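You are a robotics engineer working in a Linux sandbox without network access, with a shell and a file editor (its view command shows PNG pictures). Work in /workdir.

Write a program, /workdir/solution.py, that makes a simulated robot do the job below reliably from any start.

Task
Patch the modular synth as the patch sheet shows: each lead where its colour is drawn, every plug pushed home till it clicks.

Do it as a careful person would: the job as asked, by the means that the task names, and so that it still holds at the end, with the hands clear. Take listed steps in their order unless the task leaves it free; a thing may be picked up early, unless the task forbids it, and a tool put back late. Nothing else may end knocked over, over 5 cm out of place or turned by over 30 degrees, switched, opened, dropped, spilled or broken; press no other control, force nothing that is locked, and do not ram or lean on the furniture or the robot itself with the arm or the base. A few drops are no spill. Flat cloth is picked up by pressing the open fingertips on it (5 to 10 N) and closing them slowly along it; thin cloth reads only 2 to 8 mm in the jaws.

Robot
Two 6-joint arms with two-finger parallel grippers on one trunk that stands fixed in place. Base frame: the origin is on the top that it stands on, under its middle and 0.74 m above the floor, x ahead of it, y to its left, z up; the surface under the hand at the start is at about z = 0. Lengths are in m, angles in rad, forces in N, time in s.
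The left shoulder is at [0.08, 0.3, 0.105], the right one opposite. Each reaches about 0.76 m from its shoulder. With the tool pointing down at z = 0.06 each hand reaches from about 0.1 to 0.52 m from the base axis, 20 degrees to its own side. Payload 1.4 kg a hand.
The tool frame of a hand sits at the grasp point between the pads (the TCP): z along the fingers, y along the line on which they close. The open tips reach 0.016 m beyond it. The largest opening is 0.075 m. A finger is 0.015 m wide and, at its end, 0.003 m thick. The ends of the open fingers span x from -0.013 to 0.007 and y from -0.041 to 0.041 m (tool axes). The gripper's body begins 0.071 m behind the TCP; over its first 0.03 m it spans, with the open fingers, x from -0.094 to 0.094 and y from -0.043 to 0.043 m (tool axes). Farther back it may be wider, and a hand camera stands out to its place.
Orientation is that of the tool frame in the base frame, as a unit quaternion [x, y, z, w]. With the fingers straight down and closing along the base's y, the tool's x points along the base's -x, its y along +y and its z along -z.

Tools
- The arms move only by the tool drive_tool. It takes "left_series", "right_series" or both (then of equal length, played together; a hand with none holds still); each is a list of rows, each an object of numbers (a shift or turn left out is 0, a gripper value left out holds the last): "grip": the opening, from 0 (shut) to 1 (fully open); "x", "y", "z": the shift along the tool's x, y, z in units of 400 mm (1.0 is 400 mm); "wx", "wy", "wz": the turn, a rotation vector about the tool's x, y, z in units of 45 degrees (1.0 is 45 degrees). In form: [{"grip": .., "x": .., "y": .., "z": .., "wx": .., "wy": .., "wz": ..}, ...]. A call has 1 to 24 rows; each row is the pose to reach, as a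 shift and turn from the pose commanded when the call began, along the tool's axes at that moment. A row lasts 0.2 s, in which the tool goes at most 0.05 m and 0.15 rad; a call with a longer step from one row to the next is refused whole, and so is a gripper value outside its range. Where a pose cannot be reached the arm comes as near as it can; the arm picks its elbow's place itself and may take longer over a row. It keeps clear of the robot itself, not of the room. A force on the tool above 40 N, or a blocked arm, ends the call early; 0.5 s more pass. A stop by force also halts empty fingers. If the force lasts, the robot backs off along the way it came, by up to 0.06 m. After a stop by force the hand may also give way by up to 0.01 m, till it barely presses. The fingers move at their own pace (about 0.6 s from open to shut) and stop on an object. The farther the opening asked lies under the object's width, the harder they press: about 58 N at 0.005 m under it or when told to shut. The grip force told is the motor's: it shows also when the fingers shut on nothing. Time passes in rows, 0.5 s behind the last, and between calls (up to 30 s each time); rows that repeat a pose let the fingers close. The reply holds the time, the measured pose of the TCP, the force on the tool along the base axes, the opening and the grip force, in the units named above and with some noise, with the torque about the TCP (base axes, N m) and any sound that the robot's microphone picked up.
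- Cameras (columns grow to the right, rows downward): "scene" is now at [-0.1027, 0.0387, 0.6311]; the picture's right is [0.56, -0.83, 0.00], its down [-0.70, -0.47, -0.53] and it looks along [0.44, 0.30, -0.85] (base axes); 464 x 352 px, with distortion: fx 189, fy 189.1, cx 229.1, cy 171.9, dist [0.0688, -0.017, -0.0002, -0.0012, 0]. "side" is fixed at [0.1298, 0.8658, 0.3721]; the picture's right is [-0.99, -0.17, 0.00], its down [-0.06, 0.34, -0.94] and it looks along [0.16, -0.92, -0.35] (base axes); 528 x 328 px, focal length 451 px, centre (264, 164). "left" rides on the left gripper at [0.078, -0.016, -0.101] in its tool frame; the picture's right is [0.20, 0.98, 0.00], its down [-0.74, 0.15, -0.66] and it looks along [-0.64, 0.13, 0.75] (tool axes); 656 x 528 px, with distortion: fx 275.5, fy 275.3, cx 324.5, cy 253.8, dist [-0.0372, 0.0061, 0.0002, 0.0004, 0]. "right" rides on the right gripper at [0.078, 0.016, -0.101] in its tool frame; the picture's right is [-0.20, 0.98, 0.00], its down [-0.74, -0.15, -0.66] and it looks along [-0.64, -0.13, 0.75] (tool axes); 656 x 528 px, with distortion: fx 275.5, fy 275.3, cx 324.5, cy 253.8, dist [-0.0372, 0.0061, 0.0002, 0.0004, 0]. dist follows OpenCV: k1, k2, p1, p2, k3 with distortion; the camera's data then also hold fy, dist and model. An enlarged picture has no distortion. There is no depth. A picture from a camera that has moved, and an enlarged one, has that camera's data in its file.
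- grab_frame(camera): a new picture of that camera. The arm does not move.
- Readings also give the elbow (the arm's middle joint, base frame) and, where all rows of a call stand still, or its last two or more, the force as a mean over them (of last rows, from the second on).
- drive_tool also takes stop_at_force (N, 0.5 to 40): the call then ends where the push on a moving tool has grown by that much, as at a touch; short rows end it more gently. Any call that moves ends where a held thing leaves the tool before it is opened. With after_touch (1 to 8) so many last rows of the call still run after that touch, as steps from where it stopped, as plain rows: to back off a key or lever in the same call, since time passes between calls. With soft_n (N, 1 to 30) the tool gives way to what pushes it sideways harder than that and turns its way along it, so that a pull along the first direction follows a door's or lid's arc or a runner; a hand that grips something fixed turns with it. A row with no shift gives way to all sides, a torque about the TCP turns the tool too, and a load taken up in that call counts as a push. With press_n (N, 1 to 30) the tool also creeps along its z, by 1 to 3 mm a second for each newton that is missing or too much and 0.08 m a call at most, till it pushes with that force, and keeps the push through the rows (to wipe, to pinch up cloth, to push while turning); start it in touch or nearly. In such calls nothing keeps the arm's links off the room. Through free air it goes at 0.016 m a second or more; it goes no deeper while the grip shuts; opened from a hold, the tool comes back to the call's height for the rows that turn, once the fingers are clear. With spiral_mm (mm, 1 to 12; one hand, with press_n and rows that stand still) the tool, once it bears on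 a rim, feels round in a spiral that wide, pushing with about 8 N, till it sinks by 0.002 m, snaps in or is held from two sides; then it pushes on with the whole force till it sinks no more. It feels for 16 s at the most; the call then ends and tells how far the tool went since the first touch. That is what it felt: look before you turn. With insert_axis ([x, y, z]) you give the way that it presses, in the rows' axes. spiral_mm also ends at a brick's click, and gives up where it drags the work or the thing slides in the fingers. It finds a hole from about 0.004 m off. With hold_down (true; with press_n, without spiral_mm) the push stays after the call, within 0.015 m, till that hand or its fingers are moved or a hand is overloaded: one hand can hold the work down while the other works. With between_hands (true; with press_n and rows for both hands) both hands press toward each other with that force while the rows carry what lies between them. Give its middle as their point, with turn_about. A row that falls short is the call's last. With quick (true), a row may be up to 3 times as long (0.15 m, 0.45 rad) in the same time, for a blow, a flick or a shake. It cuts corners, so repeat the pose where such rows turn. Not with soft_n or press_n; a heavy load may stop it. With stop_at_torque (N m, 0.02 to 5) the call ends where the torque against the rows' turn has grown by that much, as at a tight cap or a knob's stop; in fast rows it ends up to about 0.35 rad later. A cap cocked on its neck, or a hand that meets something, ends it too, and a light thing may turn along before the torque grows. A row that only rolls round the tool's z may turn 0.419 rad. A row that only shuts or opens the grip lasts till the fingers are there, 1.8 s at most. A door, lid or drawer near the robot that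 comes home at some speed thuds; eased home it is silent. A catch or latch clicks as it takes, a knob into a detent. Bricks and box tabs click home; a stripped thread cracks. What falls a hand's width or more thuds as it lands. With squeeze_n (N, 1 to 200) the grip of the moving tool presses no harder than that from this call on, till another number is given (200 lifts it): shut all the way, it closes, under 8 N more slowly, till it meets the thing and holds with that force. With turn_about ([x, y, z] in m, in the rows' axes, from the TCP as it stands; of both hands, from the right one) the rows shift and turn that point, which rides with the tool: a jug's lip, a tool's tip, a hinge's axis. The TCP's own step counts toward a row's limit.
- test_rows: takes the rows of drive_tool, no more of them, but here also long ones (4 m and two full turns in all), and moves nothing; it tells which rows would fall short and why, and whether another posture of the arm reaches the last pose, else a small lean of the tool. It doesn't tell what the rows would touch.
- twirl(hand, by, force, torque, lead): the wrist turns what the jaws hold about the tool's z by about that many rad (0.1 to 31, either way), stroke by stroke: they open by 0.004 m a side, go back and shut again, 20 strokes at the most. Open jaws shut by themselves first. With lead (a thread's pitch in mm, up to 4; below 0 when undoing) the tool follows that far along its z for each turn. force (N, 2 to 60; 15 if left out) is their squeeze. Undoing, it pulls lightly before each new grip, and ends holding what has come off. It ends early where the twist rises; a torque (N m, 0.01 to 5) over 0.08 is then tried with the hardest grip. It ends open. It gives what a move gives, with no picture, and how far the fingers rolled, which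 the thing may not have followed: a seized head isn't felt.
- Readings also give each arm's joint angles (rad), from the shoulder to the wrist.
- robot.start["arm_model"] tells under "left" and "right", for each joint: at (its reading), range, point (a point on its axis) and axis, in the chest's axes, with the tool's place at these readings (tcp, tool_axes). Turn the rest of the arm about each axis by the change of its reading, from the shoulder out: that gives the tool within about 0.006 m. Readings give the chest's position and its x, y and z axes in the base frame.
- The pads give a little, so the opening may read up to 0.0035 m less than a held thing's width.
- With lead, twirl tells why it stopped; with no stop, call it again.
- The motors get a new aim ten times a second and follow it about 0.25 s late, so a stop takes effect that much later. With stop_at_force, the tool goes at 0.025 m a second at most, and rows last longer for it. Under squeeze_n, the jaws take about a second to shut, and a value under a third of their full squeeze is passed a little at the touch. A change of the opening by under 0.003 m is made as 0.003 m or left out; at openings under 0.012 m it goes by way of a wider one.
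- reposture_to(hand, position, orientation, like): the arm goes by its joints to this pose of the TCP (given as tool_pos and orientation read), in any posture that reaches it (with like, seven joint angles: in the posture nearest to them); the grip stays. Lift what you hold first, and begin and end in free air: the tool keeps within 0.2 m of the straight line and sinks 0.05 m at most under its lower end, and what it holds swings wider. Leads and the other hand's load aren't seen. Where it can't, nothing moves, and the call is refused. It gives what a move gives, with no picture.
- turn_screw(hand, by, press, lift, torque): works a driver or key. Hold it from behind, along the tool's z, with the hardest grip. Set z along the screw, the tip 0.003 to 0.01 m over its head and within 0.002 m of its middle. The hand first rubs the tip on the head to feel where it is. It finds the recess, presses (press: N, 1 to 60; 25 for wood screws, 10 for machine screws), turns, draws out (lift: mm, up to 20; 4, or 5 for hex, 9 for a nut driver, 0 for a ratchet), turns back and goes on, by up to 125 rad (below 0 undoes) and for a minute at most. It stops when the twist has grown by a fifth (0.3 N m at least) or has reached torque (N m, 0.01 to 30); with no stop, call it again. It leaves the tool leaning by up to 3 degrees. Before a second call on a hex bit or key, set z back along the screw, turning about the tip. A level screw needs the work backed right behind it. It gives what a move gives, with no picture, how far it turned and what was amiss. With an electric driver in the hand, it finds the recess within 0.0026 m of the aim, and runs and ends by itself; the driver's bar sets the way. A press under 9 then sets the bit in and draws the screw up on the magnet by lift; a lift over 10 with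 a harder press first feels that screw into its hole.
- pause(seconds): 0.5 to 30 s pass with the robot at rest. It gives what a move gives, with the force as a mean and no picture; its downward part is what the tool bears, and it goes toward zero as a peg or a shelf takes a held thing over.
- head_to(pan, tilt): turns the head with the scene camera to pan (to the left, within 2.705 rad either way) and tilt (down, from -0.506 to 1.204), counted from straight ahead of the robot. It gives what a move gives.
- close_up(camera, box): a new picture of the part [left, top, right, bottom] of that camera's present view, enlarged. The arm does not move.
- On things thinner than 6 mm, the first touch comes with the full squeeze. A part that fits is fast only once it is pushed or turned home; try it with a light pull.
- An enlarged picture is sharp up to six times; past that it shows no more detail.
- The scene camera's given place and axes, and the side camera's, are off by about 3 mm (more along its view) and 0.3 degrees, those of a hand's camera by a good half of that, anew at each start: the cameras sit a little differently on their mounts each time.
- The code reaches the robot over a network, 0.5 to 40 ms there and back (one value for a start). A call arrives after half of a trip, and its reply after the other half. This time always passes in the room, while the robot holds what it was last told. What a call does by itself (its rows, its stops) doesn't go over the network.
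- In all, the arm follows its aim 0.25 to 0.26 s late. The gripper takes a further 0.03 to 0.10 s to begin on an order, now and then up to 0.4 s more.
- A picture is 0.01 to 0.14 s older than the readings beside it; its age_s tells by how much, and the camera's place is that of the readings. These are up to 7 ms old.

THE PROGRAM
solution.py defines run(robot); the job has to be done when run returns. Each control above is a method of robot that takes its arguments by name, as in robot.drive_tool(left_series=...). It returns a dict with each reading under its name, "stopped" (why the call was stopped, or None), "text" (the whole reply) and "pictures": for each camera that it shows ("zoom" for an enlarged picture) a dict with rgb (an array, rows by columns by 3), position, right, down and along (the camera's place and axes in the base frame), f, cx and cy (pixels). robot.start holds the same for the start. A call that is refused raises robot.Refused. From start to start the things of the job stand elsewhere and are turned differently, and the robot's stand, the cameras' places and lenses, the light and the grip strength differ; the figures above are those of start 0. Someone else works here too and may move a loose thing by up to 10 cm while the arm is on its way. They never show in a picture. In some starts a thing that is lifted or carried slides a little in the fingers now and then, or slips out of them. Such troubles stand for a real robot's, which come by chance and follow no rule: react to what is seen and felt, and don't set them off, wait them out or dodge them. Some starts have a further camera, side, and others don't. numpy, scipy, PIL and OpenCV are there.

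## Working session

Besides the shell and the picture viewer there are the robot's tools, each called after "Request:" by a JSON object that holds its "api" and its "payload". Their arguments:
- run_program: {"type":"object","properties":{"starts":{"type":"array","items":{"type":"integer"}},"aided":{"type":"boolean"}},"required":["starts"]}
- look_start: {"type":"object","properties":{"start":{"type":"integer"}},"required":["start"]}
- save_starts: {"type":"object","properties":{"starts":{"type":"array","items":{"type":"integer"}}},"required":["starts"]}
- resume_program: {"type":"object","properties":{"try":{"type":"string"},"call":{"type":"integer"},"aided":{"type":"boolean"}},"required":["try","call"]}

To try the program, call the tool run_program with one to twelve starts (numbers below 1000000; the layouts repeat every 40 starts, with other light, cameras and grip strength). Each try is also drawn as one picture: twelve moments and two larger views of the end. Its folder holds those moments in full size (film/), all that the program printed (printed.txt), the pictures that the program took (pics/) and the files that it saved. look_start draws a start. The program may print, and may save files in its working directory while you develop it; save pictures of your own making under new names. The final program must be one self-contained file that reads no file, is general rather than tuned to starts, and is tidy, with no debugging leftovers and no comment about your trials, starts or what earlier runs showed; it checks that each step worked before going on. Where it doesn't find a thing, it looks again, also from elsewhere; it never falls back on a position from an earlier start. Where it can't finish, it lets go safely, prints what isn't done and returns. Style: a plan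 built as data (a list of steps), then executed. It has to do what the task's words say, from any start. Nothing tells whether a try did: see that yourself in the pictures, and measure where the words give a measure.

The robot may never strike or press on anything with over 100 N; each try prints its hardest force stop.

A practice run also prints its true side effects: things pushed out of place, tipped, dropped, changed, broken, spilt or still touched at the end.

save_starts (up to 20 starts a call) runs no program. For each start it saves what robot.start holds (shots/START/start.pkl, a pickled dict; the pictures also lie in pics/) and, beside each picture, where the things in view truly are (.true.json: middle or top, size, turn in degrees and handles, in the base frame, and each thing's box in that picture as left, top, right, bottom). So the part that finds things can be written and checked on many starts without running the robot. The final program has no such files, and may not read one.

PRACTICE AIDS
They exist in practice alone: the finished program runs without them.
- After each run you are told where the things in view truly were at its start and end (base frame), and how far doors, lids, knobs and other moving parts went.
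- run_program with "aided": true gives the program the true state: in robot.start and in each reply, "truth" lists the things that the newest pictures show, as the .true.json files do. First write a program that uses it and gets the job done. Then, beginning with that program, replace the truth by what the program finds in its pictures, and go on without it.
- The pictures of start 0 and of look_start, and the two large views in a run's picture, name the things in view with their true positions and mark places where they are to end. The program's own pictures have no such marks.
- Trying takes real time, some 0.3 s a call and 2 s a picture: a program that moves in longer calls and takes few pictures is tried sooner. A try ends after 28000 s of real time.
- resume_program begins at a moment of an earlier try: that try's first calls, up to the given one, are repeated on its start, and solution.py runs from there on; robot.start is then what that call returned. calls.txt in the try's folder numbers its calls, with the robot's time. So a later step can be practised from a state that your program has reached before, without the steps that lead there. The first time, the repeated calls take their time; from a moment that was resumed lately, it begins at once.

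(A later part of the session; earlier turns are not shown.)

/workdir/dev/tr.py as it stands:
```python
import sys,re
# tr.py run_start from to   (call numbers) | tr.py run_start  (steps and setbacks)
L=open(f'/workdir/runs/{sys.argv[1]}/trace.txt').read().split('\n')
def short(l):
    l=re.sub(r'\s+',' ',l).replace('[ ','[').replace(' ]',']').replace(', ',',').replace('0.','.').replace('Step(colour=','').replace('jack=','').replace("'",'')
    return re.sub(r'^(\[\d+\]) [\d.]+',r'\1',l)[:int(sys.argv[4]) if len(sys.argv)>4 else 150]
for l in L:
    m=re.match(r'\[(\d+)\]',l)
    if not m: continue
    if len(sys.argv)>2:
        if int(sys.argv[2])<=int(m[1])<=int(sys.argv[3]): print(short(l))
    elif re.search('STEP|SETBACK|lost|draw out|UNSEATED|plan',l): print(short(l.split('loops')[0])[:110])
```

Request:
{"api": "run_program", "payload": {"starts": [79,80,82,83,84,85,86,87,88,89,90,91]}}

```text
start 79: the program ran to its end; ended at 977 s after 908 calls; force stops 0; side effects: none; picture: runs/062_start79/film.png
truly, at the start (base frame, m): yellow synth lead middle [0.217, 0.325, 0.003]; yellow patch plug middle [0.21, 0.22, 0.006], turned 168.0 degrees; yellow patch plug middle [0.248, 0.224, 0.006], turned 48.0 degrees; red synth lead middle [0.203, -0.031, 0.003]; red patch plug middle [0.217, 0.073, 0.006], turned 151.0 degrees; red patch plug middle [0.253, 0.062, 0.006], turned 5.0 degrees; blue synth lead middle [0.333, -0.042, 0.002]; blue patch plug middle [0.316, 0.055, 0.006], turned 73.0 degrees; blue patch plug middle [0.353, 0.061, 0.006], turned 79.0 degrees; green synth lead middle [0.295, 0.324, 0.003]; green patch plug middle [0.298, 0.218, 0.006], turned 95.0 degrees; green patch plug middle [0.335, 0.226, 0.006],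 turned 179.0 degrees; sequencer knob middle [0.448, 0.263, 0.103], turned to 135.0 degrees (shut 0.0, open 270.0); oscillator knob middle [0.449, 0.207, 0.103], turned to 0.0 degrees (shut 0.0, open 270.0); black piano key middle [0.448, -0.27, 0.014], turned -89.0 degrees; black piano key middle [0.443, -0.229, 0.014], turned -90.0 degrees
truly, at the end (base frame, m): yellow synth lead middle [0.33, 0.252, 0.119]; yellow patch plug middle [0.419, 0.217, 0.079], turned -89.0 degrees; yellow patch plug middle [0.418, 0.273, 0.079], turned -58.0 degrees; red synth lead middle [0.324, 0.197, 0.043]; red patch plug middle [0.394, 0.163, 0.053], turned 119.0 degrees; red patch plug middle [0.394, 0.192, 0.053], turned 123.0 degrees; blue synth lead middle [0.382, 0.149, 0.078]; blue patch plug middle [0.42, 0.139, 0.079], turned 122.0 degrees; blue patch plug middle [0.421, 0.083, 0.079], turned -43.0 degrees; green synth lead middle [0.308, 0.082, 0.073]; green patch plug middle [0.397, 0.038, 0.053], turned -36.0 degrees; green patch plug middle [0.395, 0.136, 0.053], turned 116.0 degrees; white piano key middle [0.309, -0.264, 0.008], turned -91.0 degrees; white piano key middle [0.309, -0.213, 0.008], turned -90.0 degrees; white piano key middle [0.308, -0.162, 0.008], turned -90.0 degrees; white piano key middle [0.306, -0.111, 0.008], turned -90.0 degrees
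truly, parts that move: sequencer knob turns from 0 (shut) to 270 (open) degrees: 135 at the start, 135 to 135 on the way, 135 at the end; oscillator knob turns from 0 (shut) to 270 (open) degrees: 0 at the start, 0 to 0 on the way, 0 at the end; filter knob turns from 0 (shut) to 270 (open) degrees: 270 at the start, 270 to 270 on the way, 270 at the end; wobbler knob turns from 0 (shut) to 270 (open) degrees: 135 at the start, 135 to 135 on the way, 135 at the end; output knob turns from 0 (shut) to 270 (open) degrees: 0 at the start, 0 to 0 on the way, 0 at the end
green into filter out: something holds the left hand back
green into filter out: something holds the left hand back
green into filter out: the left hand's opening reads 11.8 mm: it has no proper hold
All leads are patched.

start 80: the program ran to its end; ended at 882 s after 810 calls; force stops 0; side effects: none; picture: runs/062_start80/film.png
truly, at the start (base frame, m): yellow synth lead middle [0.24, 0.356, 0.004]; yellow patch plug middle [0.201, 0.257, 0.006], turned -11.0 degrees; yellow patch plug middle [0.237, 0.252, 0.006], turned -9.0 degrees; red synth lead middle [0.263, -0.039, 0.009]; red patch plug middle [0.219, 0.056, 0.006], turned -7.0 degrees; red patch plug middle [0.256, 0.067, 0.006], turned -173.0 degrees; blue synth lead middle [0.252, 0.047, 0.003]; blue patch plug middle [0.249, 0.153, 0.006], turned 6.0 degrees; blue patch plug middle [0.287, 0.147, 0.006], turned 69.0 degrees; green synth lead middle [0.288, 0.379, 0.003]; green patch plug middle [0.287, 0.274, 0.006], turned -172.0 degrees; green patch plug middle [0.325, 0.279, 0.006], turned 15.0 degrees; sequencer knob middle [0.446, 0.255, 0.103], turned to 146.0 degrees (shut 0.0, open 270.0); oscillator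 knob middle [0.448, 0.199, 0.103], turned to 0.0 degrees (shut 0.0, open 270.0); black piano key middle [0.448, -0.27, 0.014], turned -89.0 degrees; black piano key middle [0.443, -0.229, 0.014], turned -90.0 degrees
truly, at the end (base frame, m): yellow synth lead middle [0.329, 0.235, 0.089]; yellow patch plug middle [0.418, 0.209, 0.079], turned -61.0 degrees; yellow patch plug middle [0.417, 0.265, 0.079], turned 99.0 degrees; red synth lead middle [0.308, 0.189, 0.073]; red patch plug middle [0.393, 0.155, 0.053], turned 101.0 degrees; red patch plug middle [0.393, 0.184, 0.053], turned 122.0 degrees; blue synth lead middle [0.36, 0.113, 0.059]; blue patch plug middle [0.421, 0.075, 0.079], turned -109.0 degrees; blue patch plug middle [0.419, 0.131, 0.079], turned 129.0 degrees; green synth lead middle [0.307, 0.09, 0.073]; green patch plug middle [0.396, 0.03, 0.053], turned -93.0 degrees; green patch plug middle [0.394, 0.128, 0.053], turned -73.0 degrees; white piano key middle [0.309, -0.264, 0.008], turned -91.0 degrees; white piano key middle [0.309, -0.213, 0.008], turned -90.0 degrees; white piano key middle [0.308, -0.162, 0.008], turned -90.0 degrees; white piano key middle [0.306, -0.123, 0.008], turned -76.0 degrees
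truly, parts that move: sequencer knob turns from 0 (shut) to 270 (open) degrees: 146 at the start, 146 to 146 on the way, 146 at the end; oscillator knob turns from 0 (shut) to 270 (open) degrees: 0 at the start, 0 to 0 on the way, 0 at the end; filter knob turns from 0 (shut) to 270 (open) degrees: 270 at the start, 270 to 270 on the way, 270 at the end; wobbler knob turns from 0 (shut) to 270 (open) degrees: 135 at the start, 135 to 135 on the way, 135 at the end; output knob turns from 0 (shut) to 270 (open) degrees: 0 at the start, 0 to 0 on the way, 0 at the end
All leads are patched.

start 82: the program ran to its end; ended at 1886 s after 1786 calls; force stops 2, the hardest at 43 N; side effects: modular yellow lead is still touched; picture: runs/062_start82/film.png
truly, at the start (base frame, m): yellow synth lead middle [0.244, 0.394, 0.003]; yellow patch plug middle [0.241, 0.288, 0.006], turned 169.0 degrees; yellow patch plug middle [0.279, 0.294, 0.006], turned 50.0 degrees; red synth lead middle [0.231, 0.037, 0.003]; red patch plug middle [0.211, 0.14, 0.006], turned 169.0 degrees; red patch plug middle [0.249, 0.14, 0.006], turned 23.0 degrees; blue synth lead middle [0.373, -0.066, 0.002]; blue patch plug middle [0.411, 0.006, 0.006], turned 40.0 degrees; blue patch plug middle [0.449, 0.003, 0.006], turned 16.0 degrees; green synth lead middle [0.394, 0.375, 0.003]; green patch plug middle [0.322, 0.298, 0.006], turned 107.0 degrees; green patch plug middle [0.353, 0.277, 0.006], turned 144.0 degrees; sequencer knob middle [0.458, 0.314, 0.103], turned to 135.0 degrees (shut 0.0, open 270.0); oscillator knob middle [0.458, 0.258, 0.103], turned to 0.0 degrees (shut 0.0, open 270.0); filter knob middle [0.457, 0.202, 0.103], turned to 270.0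 degrees (shut 0.0, open 270.0); black piano key middle [0.448, -0.27, 0.014], turned -89.0 degrees
truly, at the end (base frame, m): yellow synth lead middle [0.313, 0.308, 0.143]; yellow patch plug middle [0.396, 0.266, 0.079], turned -76.0 degrees; yellow patch plug middle [0.387, 0.322, 0.08], turned -50.0 degrees; red synth lead middle [0.288, 0.226, 0.073]; red patch plug middle [0.38, 0.209, 0.053], turned 129.0 degrees; red patch plug middle [0.376, 0.238, 0.053], turned 135.0 degrees; blue synth lead middle [0.331, 0.184, 0.044]; blue patch plug middle [0.409, 0.189, 0.079], turned 114.0 degrees; blue patch plug middle [0.326, 0.204, 0.006], turned -13.0 degrees; green synth lead middle [0.356, 0.101, 0.08]; green patch plug middle [0.384, 0.183, 0.053], turned -90.0 degrees; green patch plug middle [0.4, 0.085, 0.053], turned 66.0 degrees; filter knob middle [0.437, 0.204, 0.103], turned to 270.0 degrees (shut 0.0, open 270.0); oscillator knob middle [0.428, 0.26, 0.103], turned to 0.0 degrees (shut 0.0, open 270.0); wobbler knob middle [0.445, 0.149, 0.103], turned to 135.0 degrees (shut 0.0, open 270.0); modular synth middle [0.433, 0.204, 0.063], turned -81.0 degrees
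truly, parts that move: sequencer knob turns from 0 (shut) to 270 (open) degrees: 135 at the start, 134.3 to 135 on the way, 134.3 at the end; oscillator knob turns from 0 (shut) to 270 (open) degrees: 0 at the start, 0 to 0 on the way, 0 at the end; filter knob turns from 0 (shut) to 270 (open) degrees: 270 at the start, 270 to 270 on the way, 270 at the end; output knob turns from 0 (shut) to 270 (open) degrees: 0 at the start, 0 to 0 on the way, 0 at the end; wobbler knob turns from 0 (shut) to 270 (open) degrees: 135 at the start, 135 to 135 on the way, 135 at the end
green into filter out: something holds the left hand back
green into filter out: something holds the left hand back
green into output in: something holds the left hand back
green into output in: the right hand's camera doesn't show the green plug where it should be
green into output in: the plug didn't click
green into output in: the left hand's opening reads 0.0 mm: it has no proper hold
blue into filter cutoff: the plug didn't click
blue into filter cutoff: the left hand's opening reads 0.0 mm: it has no proper hold
blue into wobbler sine: the plug lay badly and has been pulled out by its cable first
blue into wobbler sine: something holds the left hand back
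blue into wobbler sine: the plug lay where it can't be gripped and has been raked out first
blue into wobbler sine: something holds the left hand back
green into output in: something holds the left hand back
blue into wobbler sine: something holds the left hand back
blue into wobbler sine: the left hand doesn't come free
blue into wobbler sine: the left hand doesn't come free
blue into wobbler sine: the left hand doesn't come free
Stopped: the left hand doesn't come free
Not done: blue into wobbler sine

start 83: the program ran to its end; ended at 850 s after 789 calls; force stops 0; side effects: none; picture: runs/062_start83/film.png
truly, at the start (base frame, m): yellow synth lead middle [0.17, 0.368, 0.003]; yellow patch plug middle [0.209, 0.27, 0.006], turned -167.0 degrees; yellow patch plug middle [0.241, 0.291, 0.006], turned 73.0 degrees; red synth lead middle [0.237, 0.072, 0.003]; red patch plug middle [0.181, 0.161, 0.006], turned -169.0 degrees; red patch plug middle [0.216, 0.175, 0.006], turned 45.0 degrees; blue synth lead middle [0.323, 0.046, 0.003]; blue patch plug middle [0.279, 0.141, 0.006], turned 28.0 degrees; blue patch plug middle [0.316, 0.151, 0.006], turned 74.0 degrees; green synth lead middle [0.275, 0.318, 0.003]; green patch plug middle [0.268, 0.213, 0.006], turned 86.0 degrees; green patch plug middle [0.305, 0.217, 0.006], turned 173.0 degrees; sequencer knob middle [0.439, 0.299, 0.103], turned to 135.0 degrees (shut 0.0, open 270.0); oscillator knob middle [0.437, 0.244, 0.103], turned to -0.0 degrees (shut 0.0, open 270.0); filter knob middle [0.436, 0.188, 0.103], turned to 270.0 degrees (shut 0.0, open 270.0); black piano key middle [0.448, -0.27, 0.014], turned -89.0 degrees
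truly, at the end (base frame, m): yellow synth lead middle [0.345, 0.3, 0.056]; yellow patch plug middle [0.408, 0.255, 0.079], turned -92.0 degrees; yellow patch plug middle [0.41, 0.311, 0.079], turned -64.0 degrees; red synth lead middle [0.294, 0.235, 0.075]; red patch plug middle [0.381, 0.203, 0.053], turned 125.0 degrees; red patch plug middle [0.382, 0.232, 0.053], turned 103.0 degrees; blue synth lead middle [0.351, 0.16, 0.058]; blue patch plug middle [0.406, 0.178, 0.079], turned 121.0 degrees; blue patch plug middle [0.404, 0.122, 0.079], turned -38.0 degrees; green synth lead middle [0.299, 0.145, 0.055]; green patch plug middle [0.377, 0.078, 0.053], turned -95.0 degrees; green patch plug middle [0.38, 0.176, 0.053], turned -64.0 degrees; white piano key middle [0.309, -0.264, 0.008], turned -91.0 degrees; white piano key middle [0.309, -0.213, 0.008], turned -90.0 degrees; white piano key middle [0.308, -0.162, 0.008], turned -90.0 degrees; sequencer knob middle [0.439, 0.299, 0.103], turned to 135.0 degrees (shut 0.0, open 270.0)
truly, parts that move: sequencer knob turns from 0 (shut) to 270 (open) degrees: 135 at the start, 135 to 135 on the way, 135 at the end; oscillator knob turns from 0 (shut) to 270 (open) degrees: -0 at the start, -0 to -0 on the way, 0 at the end; filter knob turns from 0 (shut) to 270 (open) degrees: 270 at the start, 270 to 270 on the way, 270 at the end; output knob turns from 0 (shut) to 270 (open) degrees: 0 at the start, 0 to 0 on the way, 0 at the end; wobbler knob turns from 0 (shut) to 270 (open) degrees: 135 at the start, 135 to 135 on the way, 135 at the end
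All leads are patched.

start 84: the program ran to its end; ended at 886 s after 847 calls; force stops 0; side effects: none; picture: runs/062_start84/film.png
truly, at the start (base frame, m): yellow synth lead middle [0.174, 0.364, 0.003]; yellow patch plug middle [0.215, 0.267, 0.006], turned -166.0 degrees; yellow patch plug middle [0.247, 0.288, 0.006], turned 75.0 degrees; red synth lead middle [0.175, 0.021, 0.003]; red patch plug middle [0.182, 0.126, 0.006], turned 154.0 degrees; red patch plug middle [0.218, 0.117, 0.006], turned 9.0 degrees; blue synth lead middle [0.335, 0.022, 0.003]; blue patch plug middle [0.29, 0.117, 0.006], turned 28.0 degrees; blue patch plug middle [0.327, 0.127, 0.006], turned 75.0 degrees; green synth lead middle [0.33, 0.311, 0.003]; green patch plug middle [0.278, 0.219, 0.006], turned 65.0 degrees; green patch plug middle [0.314, 0.207, 0.006], turned 148.0 degrees; sequencer knob middle [0.448, 0.259, 0.103], turned to 135.0 degrees (shut 0.0, open 270.0); oscillator knob middle [0.447, 0.204, 0.103], turned to 0.0 degrees (shut 0.0, open 270.0); black piano key middle [0.448, -0.27, 0.014], turned -89.0 degrees; black piano key middle [0.443, -0.229, 0.014], turned -90.0 degrees
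truly, at the end (base frame, m): yellow synth lead middle [0.357, 0.258, 0.058]; yellow patch plug middle [0.417, 0.215, 0.079], turned -101.0 degrees; yellow patch plug middle [0.419, 0.271, 0.079], turned -57.0 degrees; red synth lead middle [0.307, 0.192, 0.059]; red patch plug middle [0.39, 0.163, 0.053], turned 102.0 degrees; red patch plug middle [0.391, 0.192, 0.053], turned 106.0 degrees; blue synth lead middle [0.353, 0.135, 0.064]; blue patch plug middle [0.415, 0.138, 0.078], turned 130.0 degrees; blue patch plug middle [0.414, 0.082, 0.079], turned -57.0 degrees; green synth lead middle [0.314, 0.105, 0.048]; green patch plug middle [0.387, 0.038, 0.053], turned -92.0 degrees; green patch plug middle [0.39, 0.136, 0.053], turned -58.0 degrees; white piano key middle [0.309, -0.264, 0.008], turned -91.0 degrees; white piano key middle [0.309, -0.213, 0.008], turned -90.0 degrees; white piano key middle [0.308, -0.162, 0.008], turned -90.0 degrees; white piano key middle [0.306, -0.111, 0.008], turned -90.0 degrees
truly, parts that move: sequencer knob turns from 0 (shut) to 270 (open) degrees: 135 at the start, 135 to 135 on the way, 135 at the end; oscillator knob turns from 0 (shut) to 270 (open) degrees: 0 at the start, 0 to 0 on the way, 0 at the end; filter knob turns from 0 (shut) to 270 (open) degrees: 270 at the start, 270 to 270 on the way, 270 at the end; wobbler knob turns from 0 (shut) to 270 (open) degrees: 135 at the start, 135 to 135 on the way, 135 at the end; output knob turns from 0 (shut) to 270 (open) degrees: 0 at the start, 0 to 0 on the way, 0 at the end
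All leads are patched.

start 85: the program ran to its end; ended at 914 s after 871 calls; force stops 0; side effects: none; picture: runs/062_start85/film.png
truly, at the start (base frame, m): yellow synth lead middle [0.2, 0.385, 0.003]; yellow patch plug middle [0.215, 0.281, 0.006], turned 179.0 degrees; yellow patch plug middle [0.251, 0.293, 0.006], turned 178.0 degrees; red synth lead middle [0.274, -0.004, 0.003]; red patch plug middle [0.221, 0.088, 0.006], turned -172.0 degrees; red patch plug middle [0.257, 0.1, 0.006], turned 43.0 degrees; blue synth lead middle [0.346, -0.034, 0.003]; blue patch plug middle [0.313, 0.066, 0.006], turned 22.0 degrees; blue patch plug middle [0.35, 0.072, 0.006], turned 69.0 degrees; green synth lead middle [0.265, 0.302, 0.002]; green patch plug middle [0.272, 0.195, 0.006], turned 58.0 degrees; green patch plug middle [0.305, 0.214, 0.006], turned -159.0 degrees; sequencer knob middle [0.444, 0.293, 0.103], turned to 135.0 degrees (shut 0.0, open 270.0); oscillator knob middle [0.448, 0.237, 0.103], turned to 0.0 degrees (shut 0.0, open 270.0); black piano key middle [0.448, -0.27, 0.014], turned -89.0 degrees; filter knob middle [0.451, 0.181, 0.103], turned to 270.0 degrees (shut 0.0, open 270.0)
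truly, at the end (base frame, m): yellow synth lead middle [0.327, 0.28, 0.111]; yellow patch plug middle [0.418, 0.246, 0.079], turned -88.0 degrees; yellow patch plug middle [0.414, 0.302, 0.079], turned -53.0 degrees; red synth lead middle [0.305, 0.217, 0.069]; red patch plug middle [0.395, 0.192, 0.053], turned 112.0 degrees; red patch plug middle [0.394, 0.221, 0.053], turned 121.0 degrees; blue synth lead middle [0.369, 0.147, 0.059]; blue patch plug middle [0.425, 0.113, 0.079], turned -137.0 degrees; blue patch plug middle [0.422, 0.169, 0.079], turned 115.0 degrees; green synth lead middle [0.313, 0.127, 0.077]; green patch plug middle [0.402, 0.067, 0.053], turned -76.0 degrees; green patch plug middle [0.397, 0.165, 0.053], turned -50.0 degrees; white piano key middle [0.309, -0.264, 0.008], turned -91.0 degrees; white piano key middle [0.309, -0.213, 0.008], turned -90.0 degrees; white piano key middle [0.308, -0.162, 0.008], turned -90.0 degrees; white piano key middle [0.306, -0.111, 0.008], turned -91.0 degrees
truly, parts that move: sequencer knob turns from 0 (shut) to 270 (open) degrees: 135 at the start, 135 to 135 on the way, 135 at the end; oscillator knob turns from 0 (shut) to 270 (open) degrees: 0 at the start, 0 to 0 on the way, 0 at the end; filter knob turns from 0 (shut) to 270 (open) degrees: 270 at the start, 270 to 270 on the way, 270 at the end; output knob turns from 0 (shut) to 270 (open) degrees: 0 at the start, 0 to 0 on the way, 0 at the end; wobbler knob turns from 0 (shut) to 270 (open) degrees: 135 at the start, 135 to 135 on the way, 135 at the end
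blue into wobbler sine: the left hand's camera doesn't show the blue plug where it should be
All leads are patched.

start 86: the program ran to its end; ended at 1003 s after 964 calls; force stops 0; side effects: none; picture: runs/062_start86/film.png
truly, at the start (base frame, m): yellow synth lead middle [0.271, 0.447, 0.003]; yellow patch plug middle [0.241, 0.346, 0.006], turned 154.0 degrees; yellow patch plug middle [0.279, 0.342, 0.006], turned 34.0 degrees; red synth lead middle [0.216, 0.059, 0.003]; red patch plug middle [0.205, 0.164, 0.006], turned 164.0 degrees; red patch plug middle [0.243, 0.162, 0.006], turned 19.0 degrees; blue synth lead middle [0.345, 0.042, 0.003]; blue patch plug middle [0.298, 0.136, 0.006], turned 30.0 degrees; blue patch plug middle [0.335, 0.146, 0.006], turned 76.0 degrees; green synth lead middle [0.328, 0.327, 0.003]; green patch plug middle [0.287, 0.23, 0.006], turned 71.0 degrees; green patch plug middle [0.324, 0.222, 0.006], turned 154.0 degrees; oscillator knob middle [0.448, 0.266, 0.103], turned to 0.0 degrees (shut 0.0, open 270.0); sequencer knob middle [0.449, 0.322, 0.103], turned to 135.0 degrees (shut 0.0, open 270.0); filter knob middle [0.447, 0.21, 0.103], turned to 270.0 degrees (shut 0.0, open 270.0); modular synth middle [0.443, 0.21, 0.063], turned -91.0 degrees
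truly, at the end (base frame, m): yellow synth lead middle [0.335, 0.319, 0.103]; yellow patch plug middle [0.42, 0.333, 0.079], turned -151.0 degrees; yellow patch plug middle [0.419, 0.278, 0.079], turned -61.0 degrees; red synth lead middle [0.304, 0.256, 0.081]; red patch plug middle [0.392, 0.225, 0.053], turned 124.0 degrees; red patch plug middle [0.393, 0.254, 0.053], turned 119.0 degrees; blue synth lead middle [0.362, 0.179, 0.057]; blue patch plug middle [0.417, 0.2, 0.079], turned 119.0 degrees; blue patch plug middle [0.416, 0.144, 0.079], turned -25.0 degrees; green synth lead middle [0.361, 0.158, 0.074]; green patch plug middle [0.389, 0.1, 0.053], turned -143.0 degrees; green patch plug middle [0.391, 0.198, 0.053], turned -60.0 degrees; white piano key middle [0.309, -0.264, 0.008], turned -91.0 degrees; white piano key middle [0.309, -0.213, 0.008], turned -90.0 degrees; white piano key middle [0.308, -0.162, 0.008], turned -90.0 degrees; sequencer knob middle [0.449, 0.322, 0.103], turned to 135.0 degrees (shut 0.0, open 270.0)
truly, parts that move: oscillator knob turns from 0 (shut) to 270 (open) degrees: 0 at the start, 0 to 0 on the way, 0 at the end; sequencer knob turns from 0 (shut) to 270 (open) degrees: 135 at the start, 135 to 135 on the way, 135 at the end; filter knob turns from 0 (shut) to 270 (open) degrees: 270 at the start, 270 to 270 on the way, 270 at the end; wobbler knob turns from 0 (shut) to 270 (open) degrees: 135 at the start, 135 to 135 on the way, 135 at the end; output knob turns from 0 (shut) to 270 (open) degrees: 0 at the start, 0 to 0 on the way, 0 at the end
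yellow into sequencer pitch: the left hand's opening reads 1.5 mm: it has no proper hold
yellow into sequencer pitch: the left hand's opening reads 0.0 mm: it has no proper hold
yellow into sequencer pitch: the left hand's camera doesn't show the yellow plug where it should be
yellow into sequencer pitch: the plug has turned away under the hand
All leads are patched.

start 87: the program ran to its end; ended at 924 s after 855 calls; force stops 0; side effects: none; picture: runs/062_start87/film.png
truly, at the start (base frame, m): yellow synth lead middle [0.178, 0.327, 0.003]; yellow patch plug middle [0.203, 0.224, 0.006], turned -175.0 degrees; yellow patch plug middle [0.237, 0.24, 0.006], turned 65.0 degrees; red synth lead middle [0.154, 0.021, 0.003]; red patch plug middle [0.202, 0.115, 0.006], turned 131.0 degrees; red patch plug middle [0.232, 0.092, 0.006], turned -14.0 degrees; blue synth lead middle [0.329, -0.055, 0.003]; blue patch plug middle [0.293, 0.044, 0.006], turned 23.0 degrees; blue patch plug middle [0.331, 0.051, 0.006], turned 69.0 degrees; green synth lead middle [0.308, 0.31, 0.003]; green patch plug middle [0.277, 0.21, 0.006], turned 76.0 degrees; green patch plug middle [0.315, 0.205, 0.006], turned 160.0 degrees; sequencer knob middle [0.443, 0.209, 0.103], turned to 135.0 degrees (shut 0.0, open 270.0); black piano key middle [0.443, -0.279, 0.014], turned -90.0 degrees; black piano key middle [0.448, -0.32, 0.014], turned -89.0 degrees; black piano key middle [0.446, -0.238, 0.014], turned -89.0 degrees
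truly, at the end (base frame, m): yellow synth lead middle [0.326, 0.196, 0.112]; yellow patch plug middle [0.417, 0.162, 0.079], turned -104.0 degrees; yellow patch plug middle [0.413, 0.218, 0.079], turned -51.0 degrees; red synth lead middle [0.308, 0.144, 0.076]; red patch plug middle [0.394, 0.108, 0.053], turned 143.0 degrees; red patch plug middle [0.393, 0.136, 0.053], turned 125.0 degrees; blue synth lead middle [0.373, 0.043, 0.056]; blue patch plug middle [0.422, 0.085, 0.079], turned 126.0 degrees; blue patch plug middle [0.425, 0.029, 0.079], turned -39.0 degrees; green synth lead middle [0.313, 0.04, 0.071]; green patch plug middle [0.403, -0.017, 0.053], turned -94.0 degrees; green patch plug middle [0.396, 0.081, 0.053], turned -73.0 degrees; white piano key middle [0.309, -0.263, 0.008], turned -90.0 degrees; white piano key middle [0.308, -0.212, 0.008], turned -90.0 degrees; white piano key middle [0.309, -0.314, 0.008], turned -91.0 degrees; white piano key middle [0.306, -0.161, 0.008], turned -90.0 degrees
truly, parts that move: sequencer knob turns from 0 (shut) to 270 (open) degrees: 135 at the start, 135 to 135 on the way, 135 at the end; oscillator knob turns from 0 (shut) to 270 (open) degrees: 0 at the start, 0 to 0 on the way, 0 at the end; filter knob turns from 0 (shut) to 270 (open) degrees: 270 at the start, 270 to 270 on the way, 270 at the end; wobbler knob turns from 0 (shut) to 270 (open) degrees: 135 at the start, 135 to 135 on the way, 135 at the end; output knob turns from 0 (shut) to 270 (open) degrees: 0 at the start, 0 to 0 on the way, 0 at the end
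All leads are patched.

start 88: the program ran to its end; ended at 867 s after 841 calls; force stops 0; side effects: none; picture: runs/062_start88/film.png
truly, at the start (base frame, m): yellow synth lead middle [0.168, 0.333, 0.003]; yellow patch plug middle [0.201, 0.233, 0.006], turned -171.0 degrees; yellow patch plug middle [0.235, 0.251, 0.006], turned 69.0 degrees; red synth lead middle [0.192, 0.008, 0.003]; red patch plug middle [0.181, 0.113, 0.006], turned 164.0 degrees; red patch plug middle [0.219, 0.11, 0.006], turned 18.0 degrees; blue synth lead middle [0.292, 0.047, 0.003]; blue patch plug middle [0.278, 0.151, 0.006], turned 11.0 degrees; blue patch plug middle [0.316, 0.149, 0.006], turned 57.0 degrees; green synth lead middle [0.307, 0.374, 0.003]; green patch plug middle [0.302, 0.269, 0.006], turned 91.0 degrees; green patch plug middle [0.34, 0.274, 0.006], turned 174.0 degrees; sequencer knob middle [0.469, 0.276, 0.103], turned to 135.0 degrees (shut 0.0, open 270.0); oscillator knob middle [0.468, 0.22, 0.103], turned to 0.0 degrees (shut 0.0, open 270.0); black piano key middle [0.448, -0.27, 0.014], turned -89.0 degrees; black piano key middle [0.443, -0.229, 0.014], turned -90.0 degrees
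truly, at the end (base frame, m): yellow synth lead middle [0.377, 0.269, 0.056]; yellow patch plug middle [0.438, 0.231, 0.079], turned -91.0 degrees; yellow patch plug middle [0.44, 0.287, 0.079], turned -61.0 degrees; red synth lead middle [0.325, 0.216, 0.077]; red patch plug middle [0.412, 0.179, 0.053], turned 121.0 degrees; red patch plug middle [0.412, 0.208, 0.053], turned 109.0 degrees; blue synth lead middle [0.381, 0.137, 0.058]; blue patch plug middle [0.435, 0.098, 0.079], turned 105.0 degrees; blue patch plug middle [0.436, 0.154, 0.079], turned 132.0 degrees; green synth lead middle [0.339, 0.122, 0.047]; green patch plug middle [0.408, 0.054, 0.053], turned -90.0 degrees; green patch plug middle [0.411, 0.152, 0.053], turned -58.0 degrees; white piano key middle [0.309, -0.264, 0.008], turned -91.0 degrees; white piano key middle [0.309, -0.213, 0.008], turned -90.0 degrees; white piano key middle [0.308, -0.162, 0.008], turned -90.0 degrees; white piano key middle [0.306, -0.111, 0.008], turned -90.0 degrees
truly, parts that move: sequencer knob turns from 0 (shut) to 270 (open) degrees: 135 at the start, 135 to 135 on the way, 135 at the end; oscillator knob turns from 0 (shut) to 270 (open) degrees: 0 at the start, 0 to 0 on the way, 0 at the end; filter knob turns from 0 (shut) to 270 (open) degrees: 270 at the start, 270 to 270 on the way, 270 at the end; wobbler knob turns from 0 (shut) to 270 (open) degrees: 135 at the start, 135 to 135 on the way, 135 at the end; output knob turns from 0 (shut) to 270 (open) degrees: 0 at the start, 0 to 0 on the way, 0 at the end
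blue into wobbler sine: the left hand's opening reads 1.5 mm: it has no proper hold
All leads are patched.

start 89: the program ran to its end; ended at 892 s after 852 calls; force stops 0; side effects: none; picture: runs/062_start89/film.png
truly, at the start (base frame, m): yellow synth lead middle [0.164, 0.366, 0.003]; yellow patch plug middle [0.194, 0.265, 0.006], turned -173.0 degrees; yellow patch plug middle [0.228, 0.282, 0.006], turned 67.0 degrees; red synth lead middle [0.285, 0.001, 0.003]; red patch plug middle [0.228, 0.09, 0.006], turned -169.0 degrees; red patch plug middle [0.263, 0.104, 0.006], turned 45.0 degrees; blue synth lead middle [0.389, -0.077, 0.014]; blue patch plug middle [0.381, 0.015, 0.006], turned 5.0 degrees; blue patch plug middle [0.421, 0.018, 0.006], turned -177.0 degrees; green synth lead middle [0.26, 0.336, 0.003]; green patch plug middle [0.296, 0.237, 0.006], turned 114.0 degrees; green patch plug middle [0.329, 0.256, 0.006], turned -163.0 degrees; oscillator knob middle [0.443, 0.27, 0.103], turned to 0.0 degrees (shut 0.0, open 270.0); sequencer knob middle [0.44, 0.326, 0.103], turned to 136.0 degrees (shut 0.0, open 270.0); filter knob middle [0.445, 0.214, 0.103], turned to 270.0 degrees (shut 0.0, open 270.0); modular synth middle [0.442, 0.214, 0.063], turned -87.0 degrees
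truly, at the end (base frame, m): yellow synth lead middle [0.35, 0.324, 0.058]; yellow patch plug middle [0.413, 0.279, 0.079], turned -91.0 degrees; yellow patch plug middle [0.41, 0.335, 0.079], turned -55.0 degrees; red synth lead middle [0.306, 0.249, 0.057]; red patch plug middle [0.39, 0.225, 0.053], turned 88.0 degrees; red patch plug middle [0.389, 0.254, 0.053], turned 110.0 degrees; blue synth lead middle [0.387, 0.213, 0.065]; blue patch plug middle [0.416, 0.202, 0.079], turned 124.0 degrees; blue patch plug middle [0.419, 0.146, 0.079], turned 134.0 degrees; green synth lead middle [0.306, 0.149, 0.064]; green patch plug middle [0.396, 0.1, 0.053], turned -82.0 degrees; green patch plug middle [0.391, 0.198, 0.053], turned -58.0 degrees; white piano key middle [0.309, -0.264, 0.008], turned -91.0 degrees; white piano key middle [0.309, -0.213, 0.008], turned -90.0 degrees; sequencer knob middle [0.44, 0.326, 0.103], turned to 136.0 degrees (shut 0.0, open 270.0); white piano key middle [0.308, -0.162, 0.008], turned -90.0 degrees
truly, parts that move: oscillator knob turns from 0 (shut) to 270 (open) degrees: 0 at the start, 0 to 0 on the way, 0 at the end; sequencer knob turns from 0 (shut) to 270 (open) degrees: 136 at the start, 136 to 136 on the way, 136 at the end; filter knob turns from 0 (shut) to 270 (open) degrees: 270 at the start, 270 to 270 on the way, 270 at the end; output knob turns from 0 (shut) to 270 (open) degrees: 0 at the start, 0 to 0 on the way, 0 at the end; wobbler knob turns from 0 (shut) to 270 (open) degrees: 135 at the start, 135 to 135 on the way, 135 at the end
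All leads are patched.

start 90: the program ran to its end; ended at 879 s after 820 calls; force stops 0; side effects: none; picture: runs/062_start90/film.png
truly, at the start (base frame, m): yellow synth lead middle [0.222, 0.401, 0.003]; yellow patch plug middle [0.241, 0.297, 0.006], turned -178.0 degrees; yellow patch plug middle [0.276, 0.311, 0.006], turned 62.0 degrees; red synth lead middle [0.185, 0.01, 0.003]; red patch plug middle [0.185, 0.116, 0.006], turned 158.0 degrees; red patch plug middle [0.222, 0.109, 0.006], turned 13.0 degrees; blue synth lead middle [0.342, -0.027, 0.003]; blue patch plug middle [0.311, 0.073, 0.006], turned 21.0 degrees; blue patch plug middle [0.349, 0.078, 0.006], turned 67.0 degrees; green synth lead middle [0.312, 0.3, 0.003]; green patch plug middle [0.31, 0.195, 0.006], turned 89.0 degrees; green patch plug middle [0.347, 0.201, 0.006], turned 176.0 degrees; oscillator knob middle [0.445, 0.272, 0.103], turned to 0.0 degrees (shut 0.0, open 270.0); sequencer knob middle [0.443, 0.328, 0.103], turned to 134.6 degrees (shut 0.0, open 270.0); filter knob middle [0.448, 0.216, 0.103], turned to 270.0 degrees (shut 0.0, open 270.0); modular synth middle [0.444, 0.216, 0.063], turned -87.0 degrees
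truly, at the end (base frame, m): yellow synth lead middle [0.35, 0.312, 0.056]; yellow patch plug middle [0.415, 0.282, 0.079], turned -97.0 degrees; yellow patch plug middle [0.413, 0.338, 0.079], turned -54.0 degrees; red synth lead middle [0.303, 0.25, 0.068]; red patch plug middle [0.392, 0.227, 0.053], turned 130.0 degrees; red patch plug middle [0.391, 0.256, 0.053], turned 115.0 degrees; blue synth lead middle [0.371, 0.184, 0.059]; blue patch plug middle [0.421, 0.148, 0.079], turned -164.0 degrees; blue patch plug middle [0.419, 0.204, 0.079], turned 113.0 degrees; green synth lead middle [0.311, 0.148, 0.088]; green patch plug middle [0.394, 0.2, 0.053], turned -55.0 degrees; green patch plug middle [0.398, 0.102, 0.053], turned 14.0 degrees; white piano key middle [0.309, -0.264, 0.008], turned -91.0 degrees; white piano key middle [0.309, -0.213, 0.008], turned -90.0 degrees; sequencer knob middle [0.443, 0.328, 0.103], turned to 134.6 degrees (shut 0.0, open 270.0); white piano key middle [0.308, -0.162, 0.008], turned -90.0 degrees
truly, parts that move: oscillator knob turns from 0 (shut) to 270 (open) degrees: 0 at the start, 0 to 0 on the way, 0 at the end; sequencer knob turns from 0 (shut) to 270 (open) degrees: 134.6 at the start, 134.6 to 134.6 on the way, 134.6 at the end; filter knob turns from 0 (shut) to 270 (open) degrees: 270 at the start, 270 to 270 on the way, 270 at the end; wobbler knob turns from 0 (shut) to 270 (open) degrees: 135 at the start, 135 to 135 on the way, 135 at the end; output knob turns from 0 (shut) to 270 (open) degrees: 0 at the start, 0 to 0 on the way, 0 at the end
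All leads are patched.

start 91: the program ran to its end; ended at 936 s after 903 calls; force stops 1, the hardest at 40 N; side effects: none; picture: runs/062_start91/film.png
truly, at the start (base frame, m): yellow synth lead middle [0.268, 0.369, 0.003]; yellow patch plug middle [0.249, 0.265, 0.006], turned 161.0 degrees; yellow patch plug middle [0.287, 0.265, 0.006], turned 40.0 degrees; red synth lead middle [0.225, -0.128, 0.003]; red patch plug middle [0.231, -0.023, 0.006], turned 151.0 degrees; red patch plug middle [0.267, -0.032, 0.006], turned -57.0 degrees; blue synth lead middle [0.279, -0.014, 0.003]; blue patch plug middle [0.266, 0.091, 0.006], turned 14.0 degrees; blue patch plug middle [0.304, 0.089, 0.006], turned 72.0 degrees; green synth lead middle [0.335, 0.294, 0.003]; green patch plug middle [0.294, 0.197, 0.006], turned 68.0 degrees; green patch plug middle [0.331, 0.188, 0.006], turned 154.0 degrees; sequencer knob middle [0.452, 0.201, 0.103], turned to 135.0 degrees (shut 0.0, open 270.0); black piano key middle [0.443, -0.279, 0.014], turned -90.0 degrees; black piano key middle [0.448, -0.32, 0.014], turned -89.0 degrees; black piano key middle [0.446, -0.238, 0.014], turned -89.0 degrees
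truly, at the end (base frame, m): yellow synth lead middle [0.338, 0.209, 0.095]; yellow patch plug middle [0.418, 0.158, 0.079], turned -122.0 degrees; yellow patch plug middle [0.423, 0.214, 0.079], turned -59.0 degrees; red synth lead middle [0.32, 0.152, 0.051]; red patch plug middle [0.391, 0.136, 0.053], turned 112.0 degrees; red patch plug middle [0.388, 0.108, 0.053], turned -63.0 degrees; blue synth lead middle [0.354, 0.045, 0.055]; blue patch plug middle [0.412, 0.081, 0.079], turned 126.0 degrees; blue patch plug middle [0.407, 0.025, 0.079], turned -85.0 degrees; green synth lead middle [0.315, 0.021, 0.046]; green patch plug middle [0.386, 0.081, 0.053], turned -80.0 degrees; green patch plug middle [0.378, -0.017, 0.053], turned -50.0 degrees; white piano key middle [0.309, -0.263, 0.008], turned -90.0 degrees; white piano key middle [0.308, -0.212, 0.008], turned -90.0 degrees; white piano key middle [0.309, -0.314, 0.008], turned -91.0 degrees; white piano key middle [0.306, -0.161, 0.008], turned -91.0 degrees
truly, parts that move: sequencer knob turns from 0 (shut) to 270 (open) degrees: 135 at the start, 135 to 135 on the way, 135 at the end; oscillator knob turns from 0 (shut) to 270 (open) degrees: 0 at the start, 0 to 0 on the way, 0 at the end; wobbler knob turns from 0 (shut) to 270 (open) degrees: 135 at the start, 135 to 135 on the way, 135 at the end; output knob turns from 0 (shut) to 270 (open) degrees: 0 at the start, 0 to 0 on the way, 0 at the end; filter knob turns from 0 (shut) to 270 (open) degrees: 270 at the start, 270 to 270 on the way, 270 at the end
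All leads are patched.
```

```bash
cd /workdir/dev; python3 tr.py 062_start82 | cut -c1-100; grep -c . ../runs/062_start82/trace.txt; grep -E "UNHOOK|corner|fish|panel at" ../runs/062_start82/trace.txt | sed -E 's/ +/ /g' | cut -c1-90 | awk '{printf "%s | ", $0} END {print ""}' | cut -c1-2600
```

```text
[11] plan [oscillator pulse,filter in,filter out,output in,filter cutoff,wobbler sine,sequencer pitc
[11] STEP red,oscillator pulse,
[94] STEP red,filter in,
[183] STEP green,filter out,
[214] draw out [.21 .165 .006]
[219] SETBACK green filter out something holds the left hand back
[242] STEP green,filter out,
[270] SETBACK green filter out something holds the left hand back
[287] STEP green,filter out,
[341] draw out [.21 .16 .006]
[414] STEP green,output in,
[453] SETBACK green output in something holds the left hand back
[470] STEP green,output in,
[522] SETBACK green output in the right hands camera doesnt show the green plug where it should be
[560] STEP green,output in,
[695] SETBACK green output in the plug didnt click
[724] STEP green,output in,
[752] SETBACK green output in the left hands opening reads .0 mm: it has no proper hold
[768] STEP blue,filter cutoff,
[795] draw out [.21 .1 .006]
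[952] SETBACK blue filter cutoff the plug didnt click
[986] STEP blue,filter cutoff,
[1003] SETBACK blue filter cutoff the left hands opening reads .0 mm: it has no proper hold
[1023] STEP blue,filter cutoff,
[1102] STEP blue,wobbler sine,
[1161] SETBACK blue wobbler sine the plug lay badly and has been pulled out by its cable first
[1175] STEP blue,wobbler sine,
[1222] SETBACK blue wobbler sine something holds the left hand back
[1235] STEP blue,wobbler sine,
[1254] SETBACK blue wobbler sine the plug lay where it cant be gripped and has been raked out first
[1266] STEP blue,wobbler sine,
[1316] SETBACK blue wobbler sine something holds the left hand back
[1329] STEP yellow,sequencer pitch,
[1415] STEP yellow,oscillator pitch,
[1508] STEP green,output in,
[1536] SETBACK green output in something holds the left hand back
[1552] STEP green,output in,
[1649] STEP blue,wobbler sine,
[1690] SETBACK blue wobbler sine something holds the left hand back
[1708] STEP blue,wobbler sine,
[1717] SETBACK blue wobbler sine the left hand doesnt come free
[1731] STEP blue,wobbler sine,
[1740] SETBACK blue wobbler sine the left hand doesnt come free
[1754] STEP blue,wobbler sine,
[1763] SETBACK blue wobbler sine the left hand doesnt come free
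1389
[7] 9.8 <001> panel at [0.436 0.2 0.075] -0.3 | [12] 9.8 <002> panel at [0.436 0.2 0.075] -0.3 | [105] 118.0 <019> panel at [0.436 0.2 0.075] -0.5 | [194] 211.8 <037> panel at [0.436 0.2 0.075] -0.4 | [243] 265.9 <043> panel at [0.422 0.192 0.075] 6.2 | [288] 314.8 <052> panel at [0.417 0.188 0.075] 8.3 | [291] 314.8 corner -1 0.004442900623933644 | [291] 314.8 UNHOOK 0.05 0.0030579231158420015 | [319] 346.0 <054> panel at [0.436 0.198 0.075] -0.2 | [426] 460.8 <075> panel at [0.436 0.198 0.075] -0.1 | [471] 509.0 <082> panel at [0.436 0.198 0.075] -0.3 | [561] 604.7 <099> panel at [0.436 0.198 0.075] -0.2 | [725] 772.3 <144> panel at [0.436 0.198 0.075] -0.2 | [769] 820.7 <151> panel at [0.436 0.198 0.075] -0.2 | [987] 1037.5 <209> panel at [0.436 0.198 0.075] -0.3 | [1024] 1078.5 <214> panel at [0.436 0.198 0.075] -0.2 | [1114] 1178.9 <231> panel at [0.436 0.198 0.075] -0.2 | [1139] 1204.7 fish [0.287 0.209 0.037] 0.15716332237634592 [ 0. 0. -1.] [-0.159 -0.987 0.  | [1176] 1242.5 <237> panel at [0.436 0.198 0.075] -0.3 | [1201] 1267.9 fish [0.293 0.176 0.014] 0.17007920208457702 [ 0.071 0.404 -0.912] [-0.327 0 | [1236] 1308.8 <242> panel at [0.436 0.198 0.075] -0.2 | [1267] 1346.0 <249> panel at [0.436 0.198 0.075] -0.2 | [1292] 1371.5 fish [0.323 0.16 0.009] 0.16170819384416277 [ 0.071 -0.404 -0.912] [-0.176 0 | [1330] 1413.6 <254> panel at [0.436 0.198 0.075] -0.3 | [1420] 1512.1 <273> panel at [0.436 0.198 0.075] -0.2 | [1505] 1602.7 <290> panel at [0.436 0.198 0.075] -0.3 | [1509] 1602.7 <291> panel at [0.436 0.198 0.075] -0.2 | [1553] 1650.4 <298> panel at [0.436 0.198 0.075] -0.1 | [1664] 1767.3 <321> panel at [0.436 0.198 0.075] -0.3 | 
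```

```bash
cd /workdir; ls; wc -l src/*; ls dev | head -100; ls -d /workdir/tries/* 2>/dev/null | tail -20
```

```text
dev
pics
runs
shots
solution.py
src
start0
  172 src/a_base.py
  151 src/b_panel.py
  129 src/c_plug.py
  128 src/d_table.py
  302 src/e_arm.py
  821 src/f_job.py
   76 src/z_debug.py
 1779 total
__pycache__
arm.py
build.py
c1.py
c2.py
c3.py
c4.py
c5.py
c6.py
c7.py
cov.py
crop.py
e1.py
e10.py
e11.py
e2.py
e3.py
e35.py
e36.py
e4.py
e40.py
e41.py
e42.py
e5.py
e6.py
e7.py
e8.py
e9.py
ed.py
fin.py
fs.py
g1.py
g2.py
g3.py
ids.py
k1.py
k2.py
k3.py
k4.py
k5.py
k6.py
k7.py
k8.py
k9.py
kin.py
l1.py
lay.py
lay2.py
lib.py
m1.py
m2.py
m3.py
m4.py
m5.py
main.py
mix.py
mkp.py
mont.py
p1.py
p2.py
p28b.py
p28c.py
p28d.py
p3.py
p4.py
p5.py
panel.py
pc.py
pf.py
pics.py
plug.py
probe2.pkl
probe28.py
r1.py
r35.py
resume_base.py
s1.py
s2.py
s3.py
s4.py
s5.py
see.py
show.py
sn.py
sol_034.py
sol_037.py
sol_042.py
src_026
src_027
src_029
src_030
src_034
src_037
src_042
src_050
src_051
src_055
src_062
st1.py
st2.py
```

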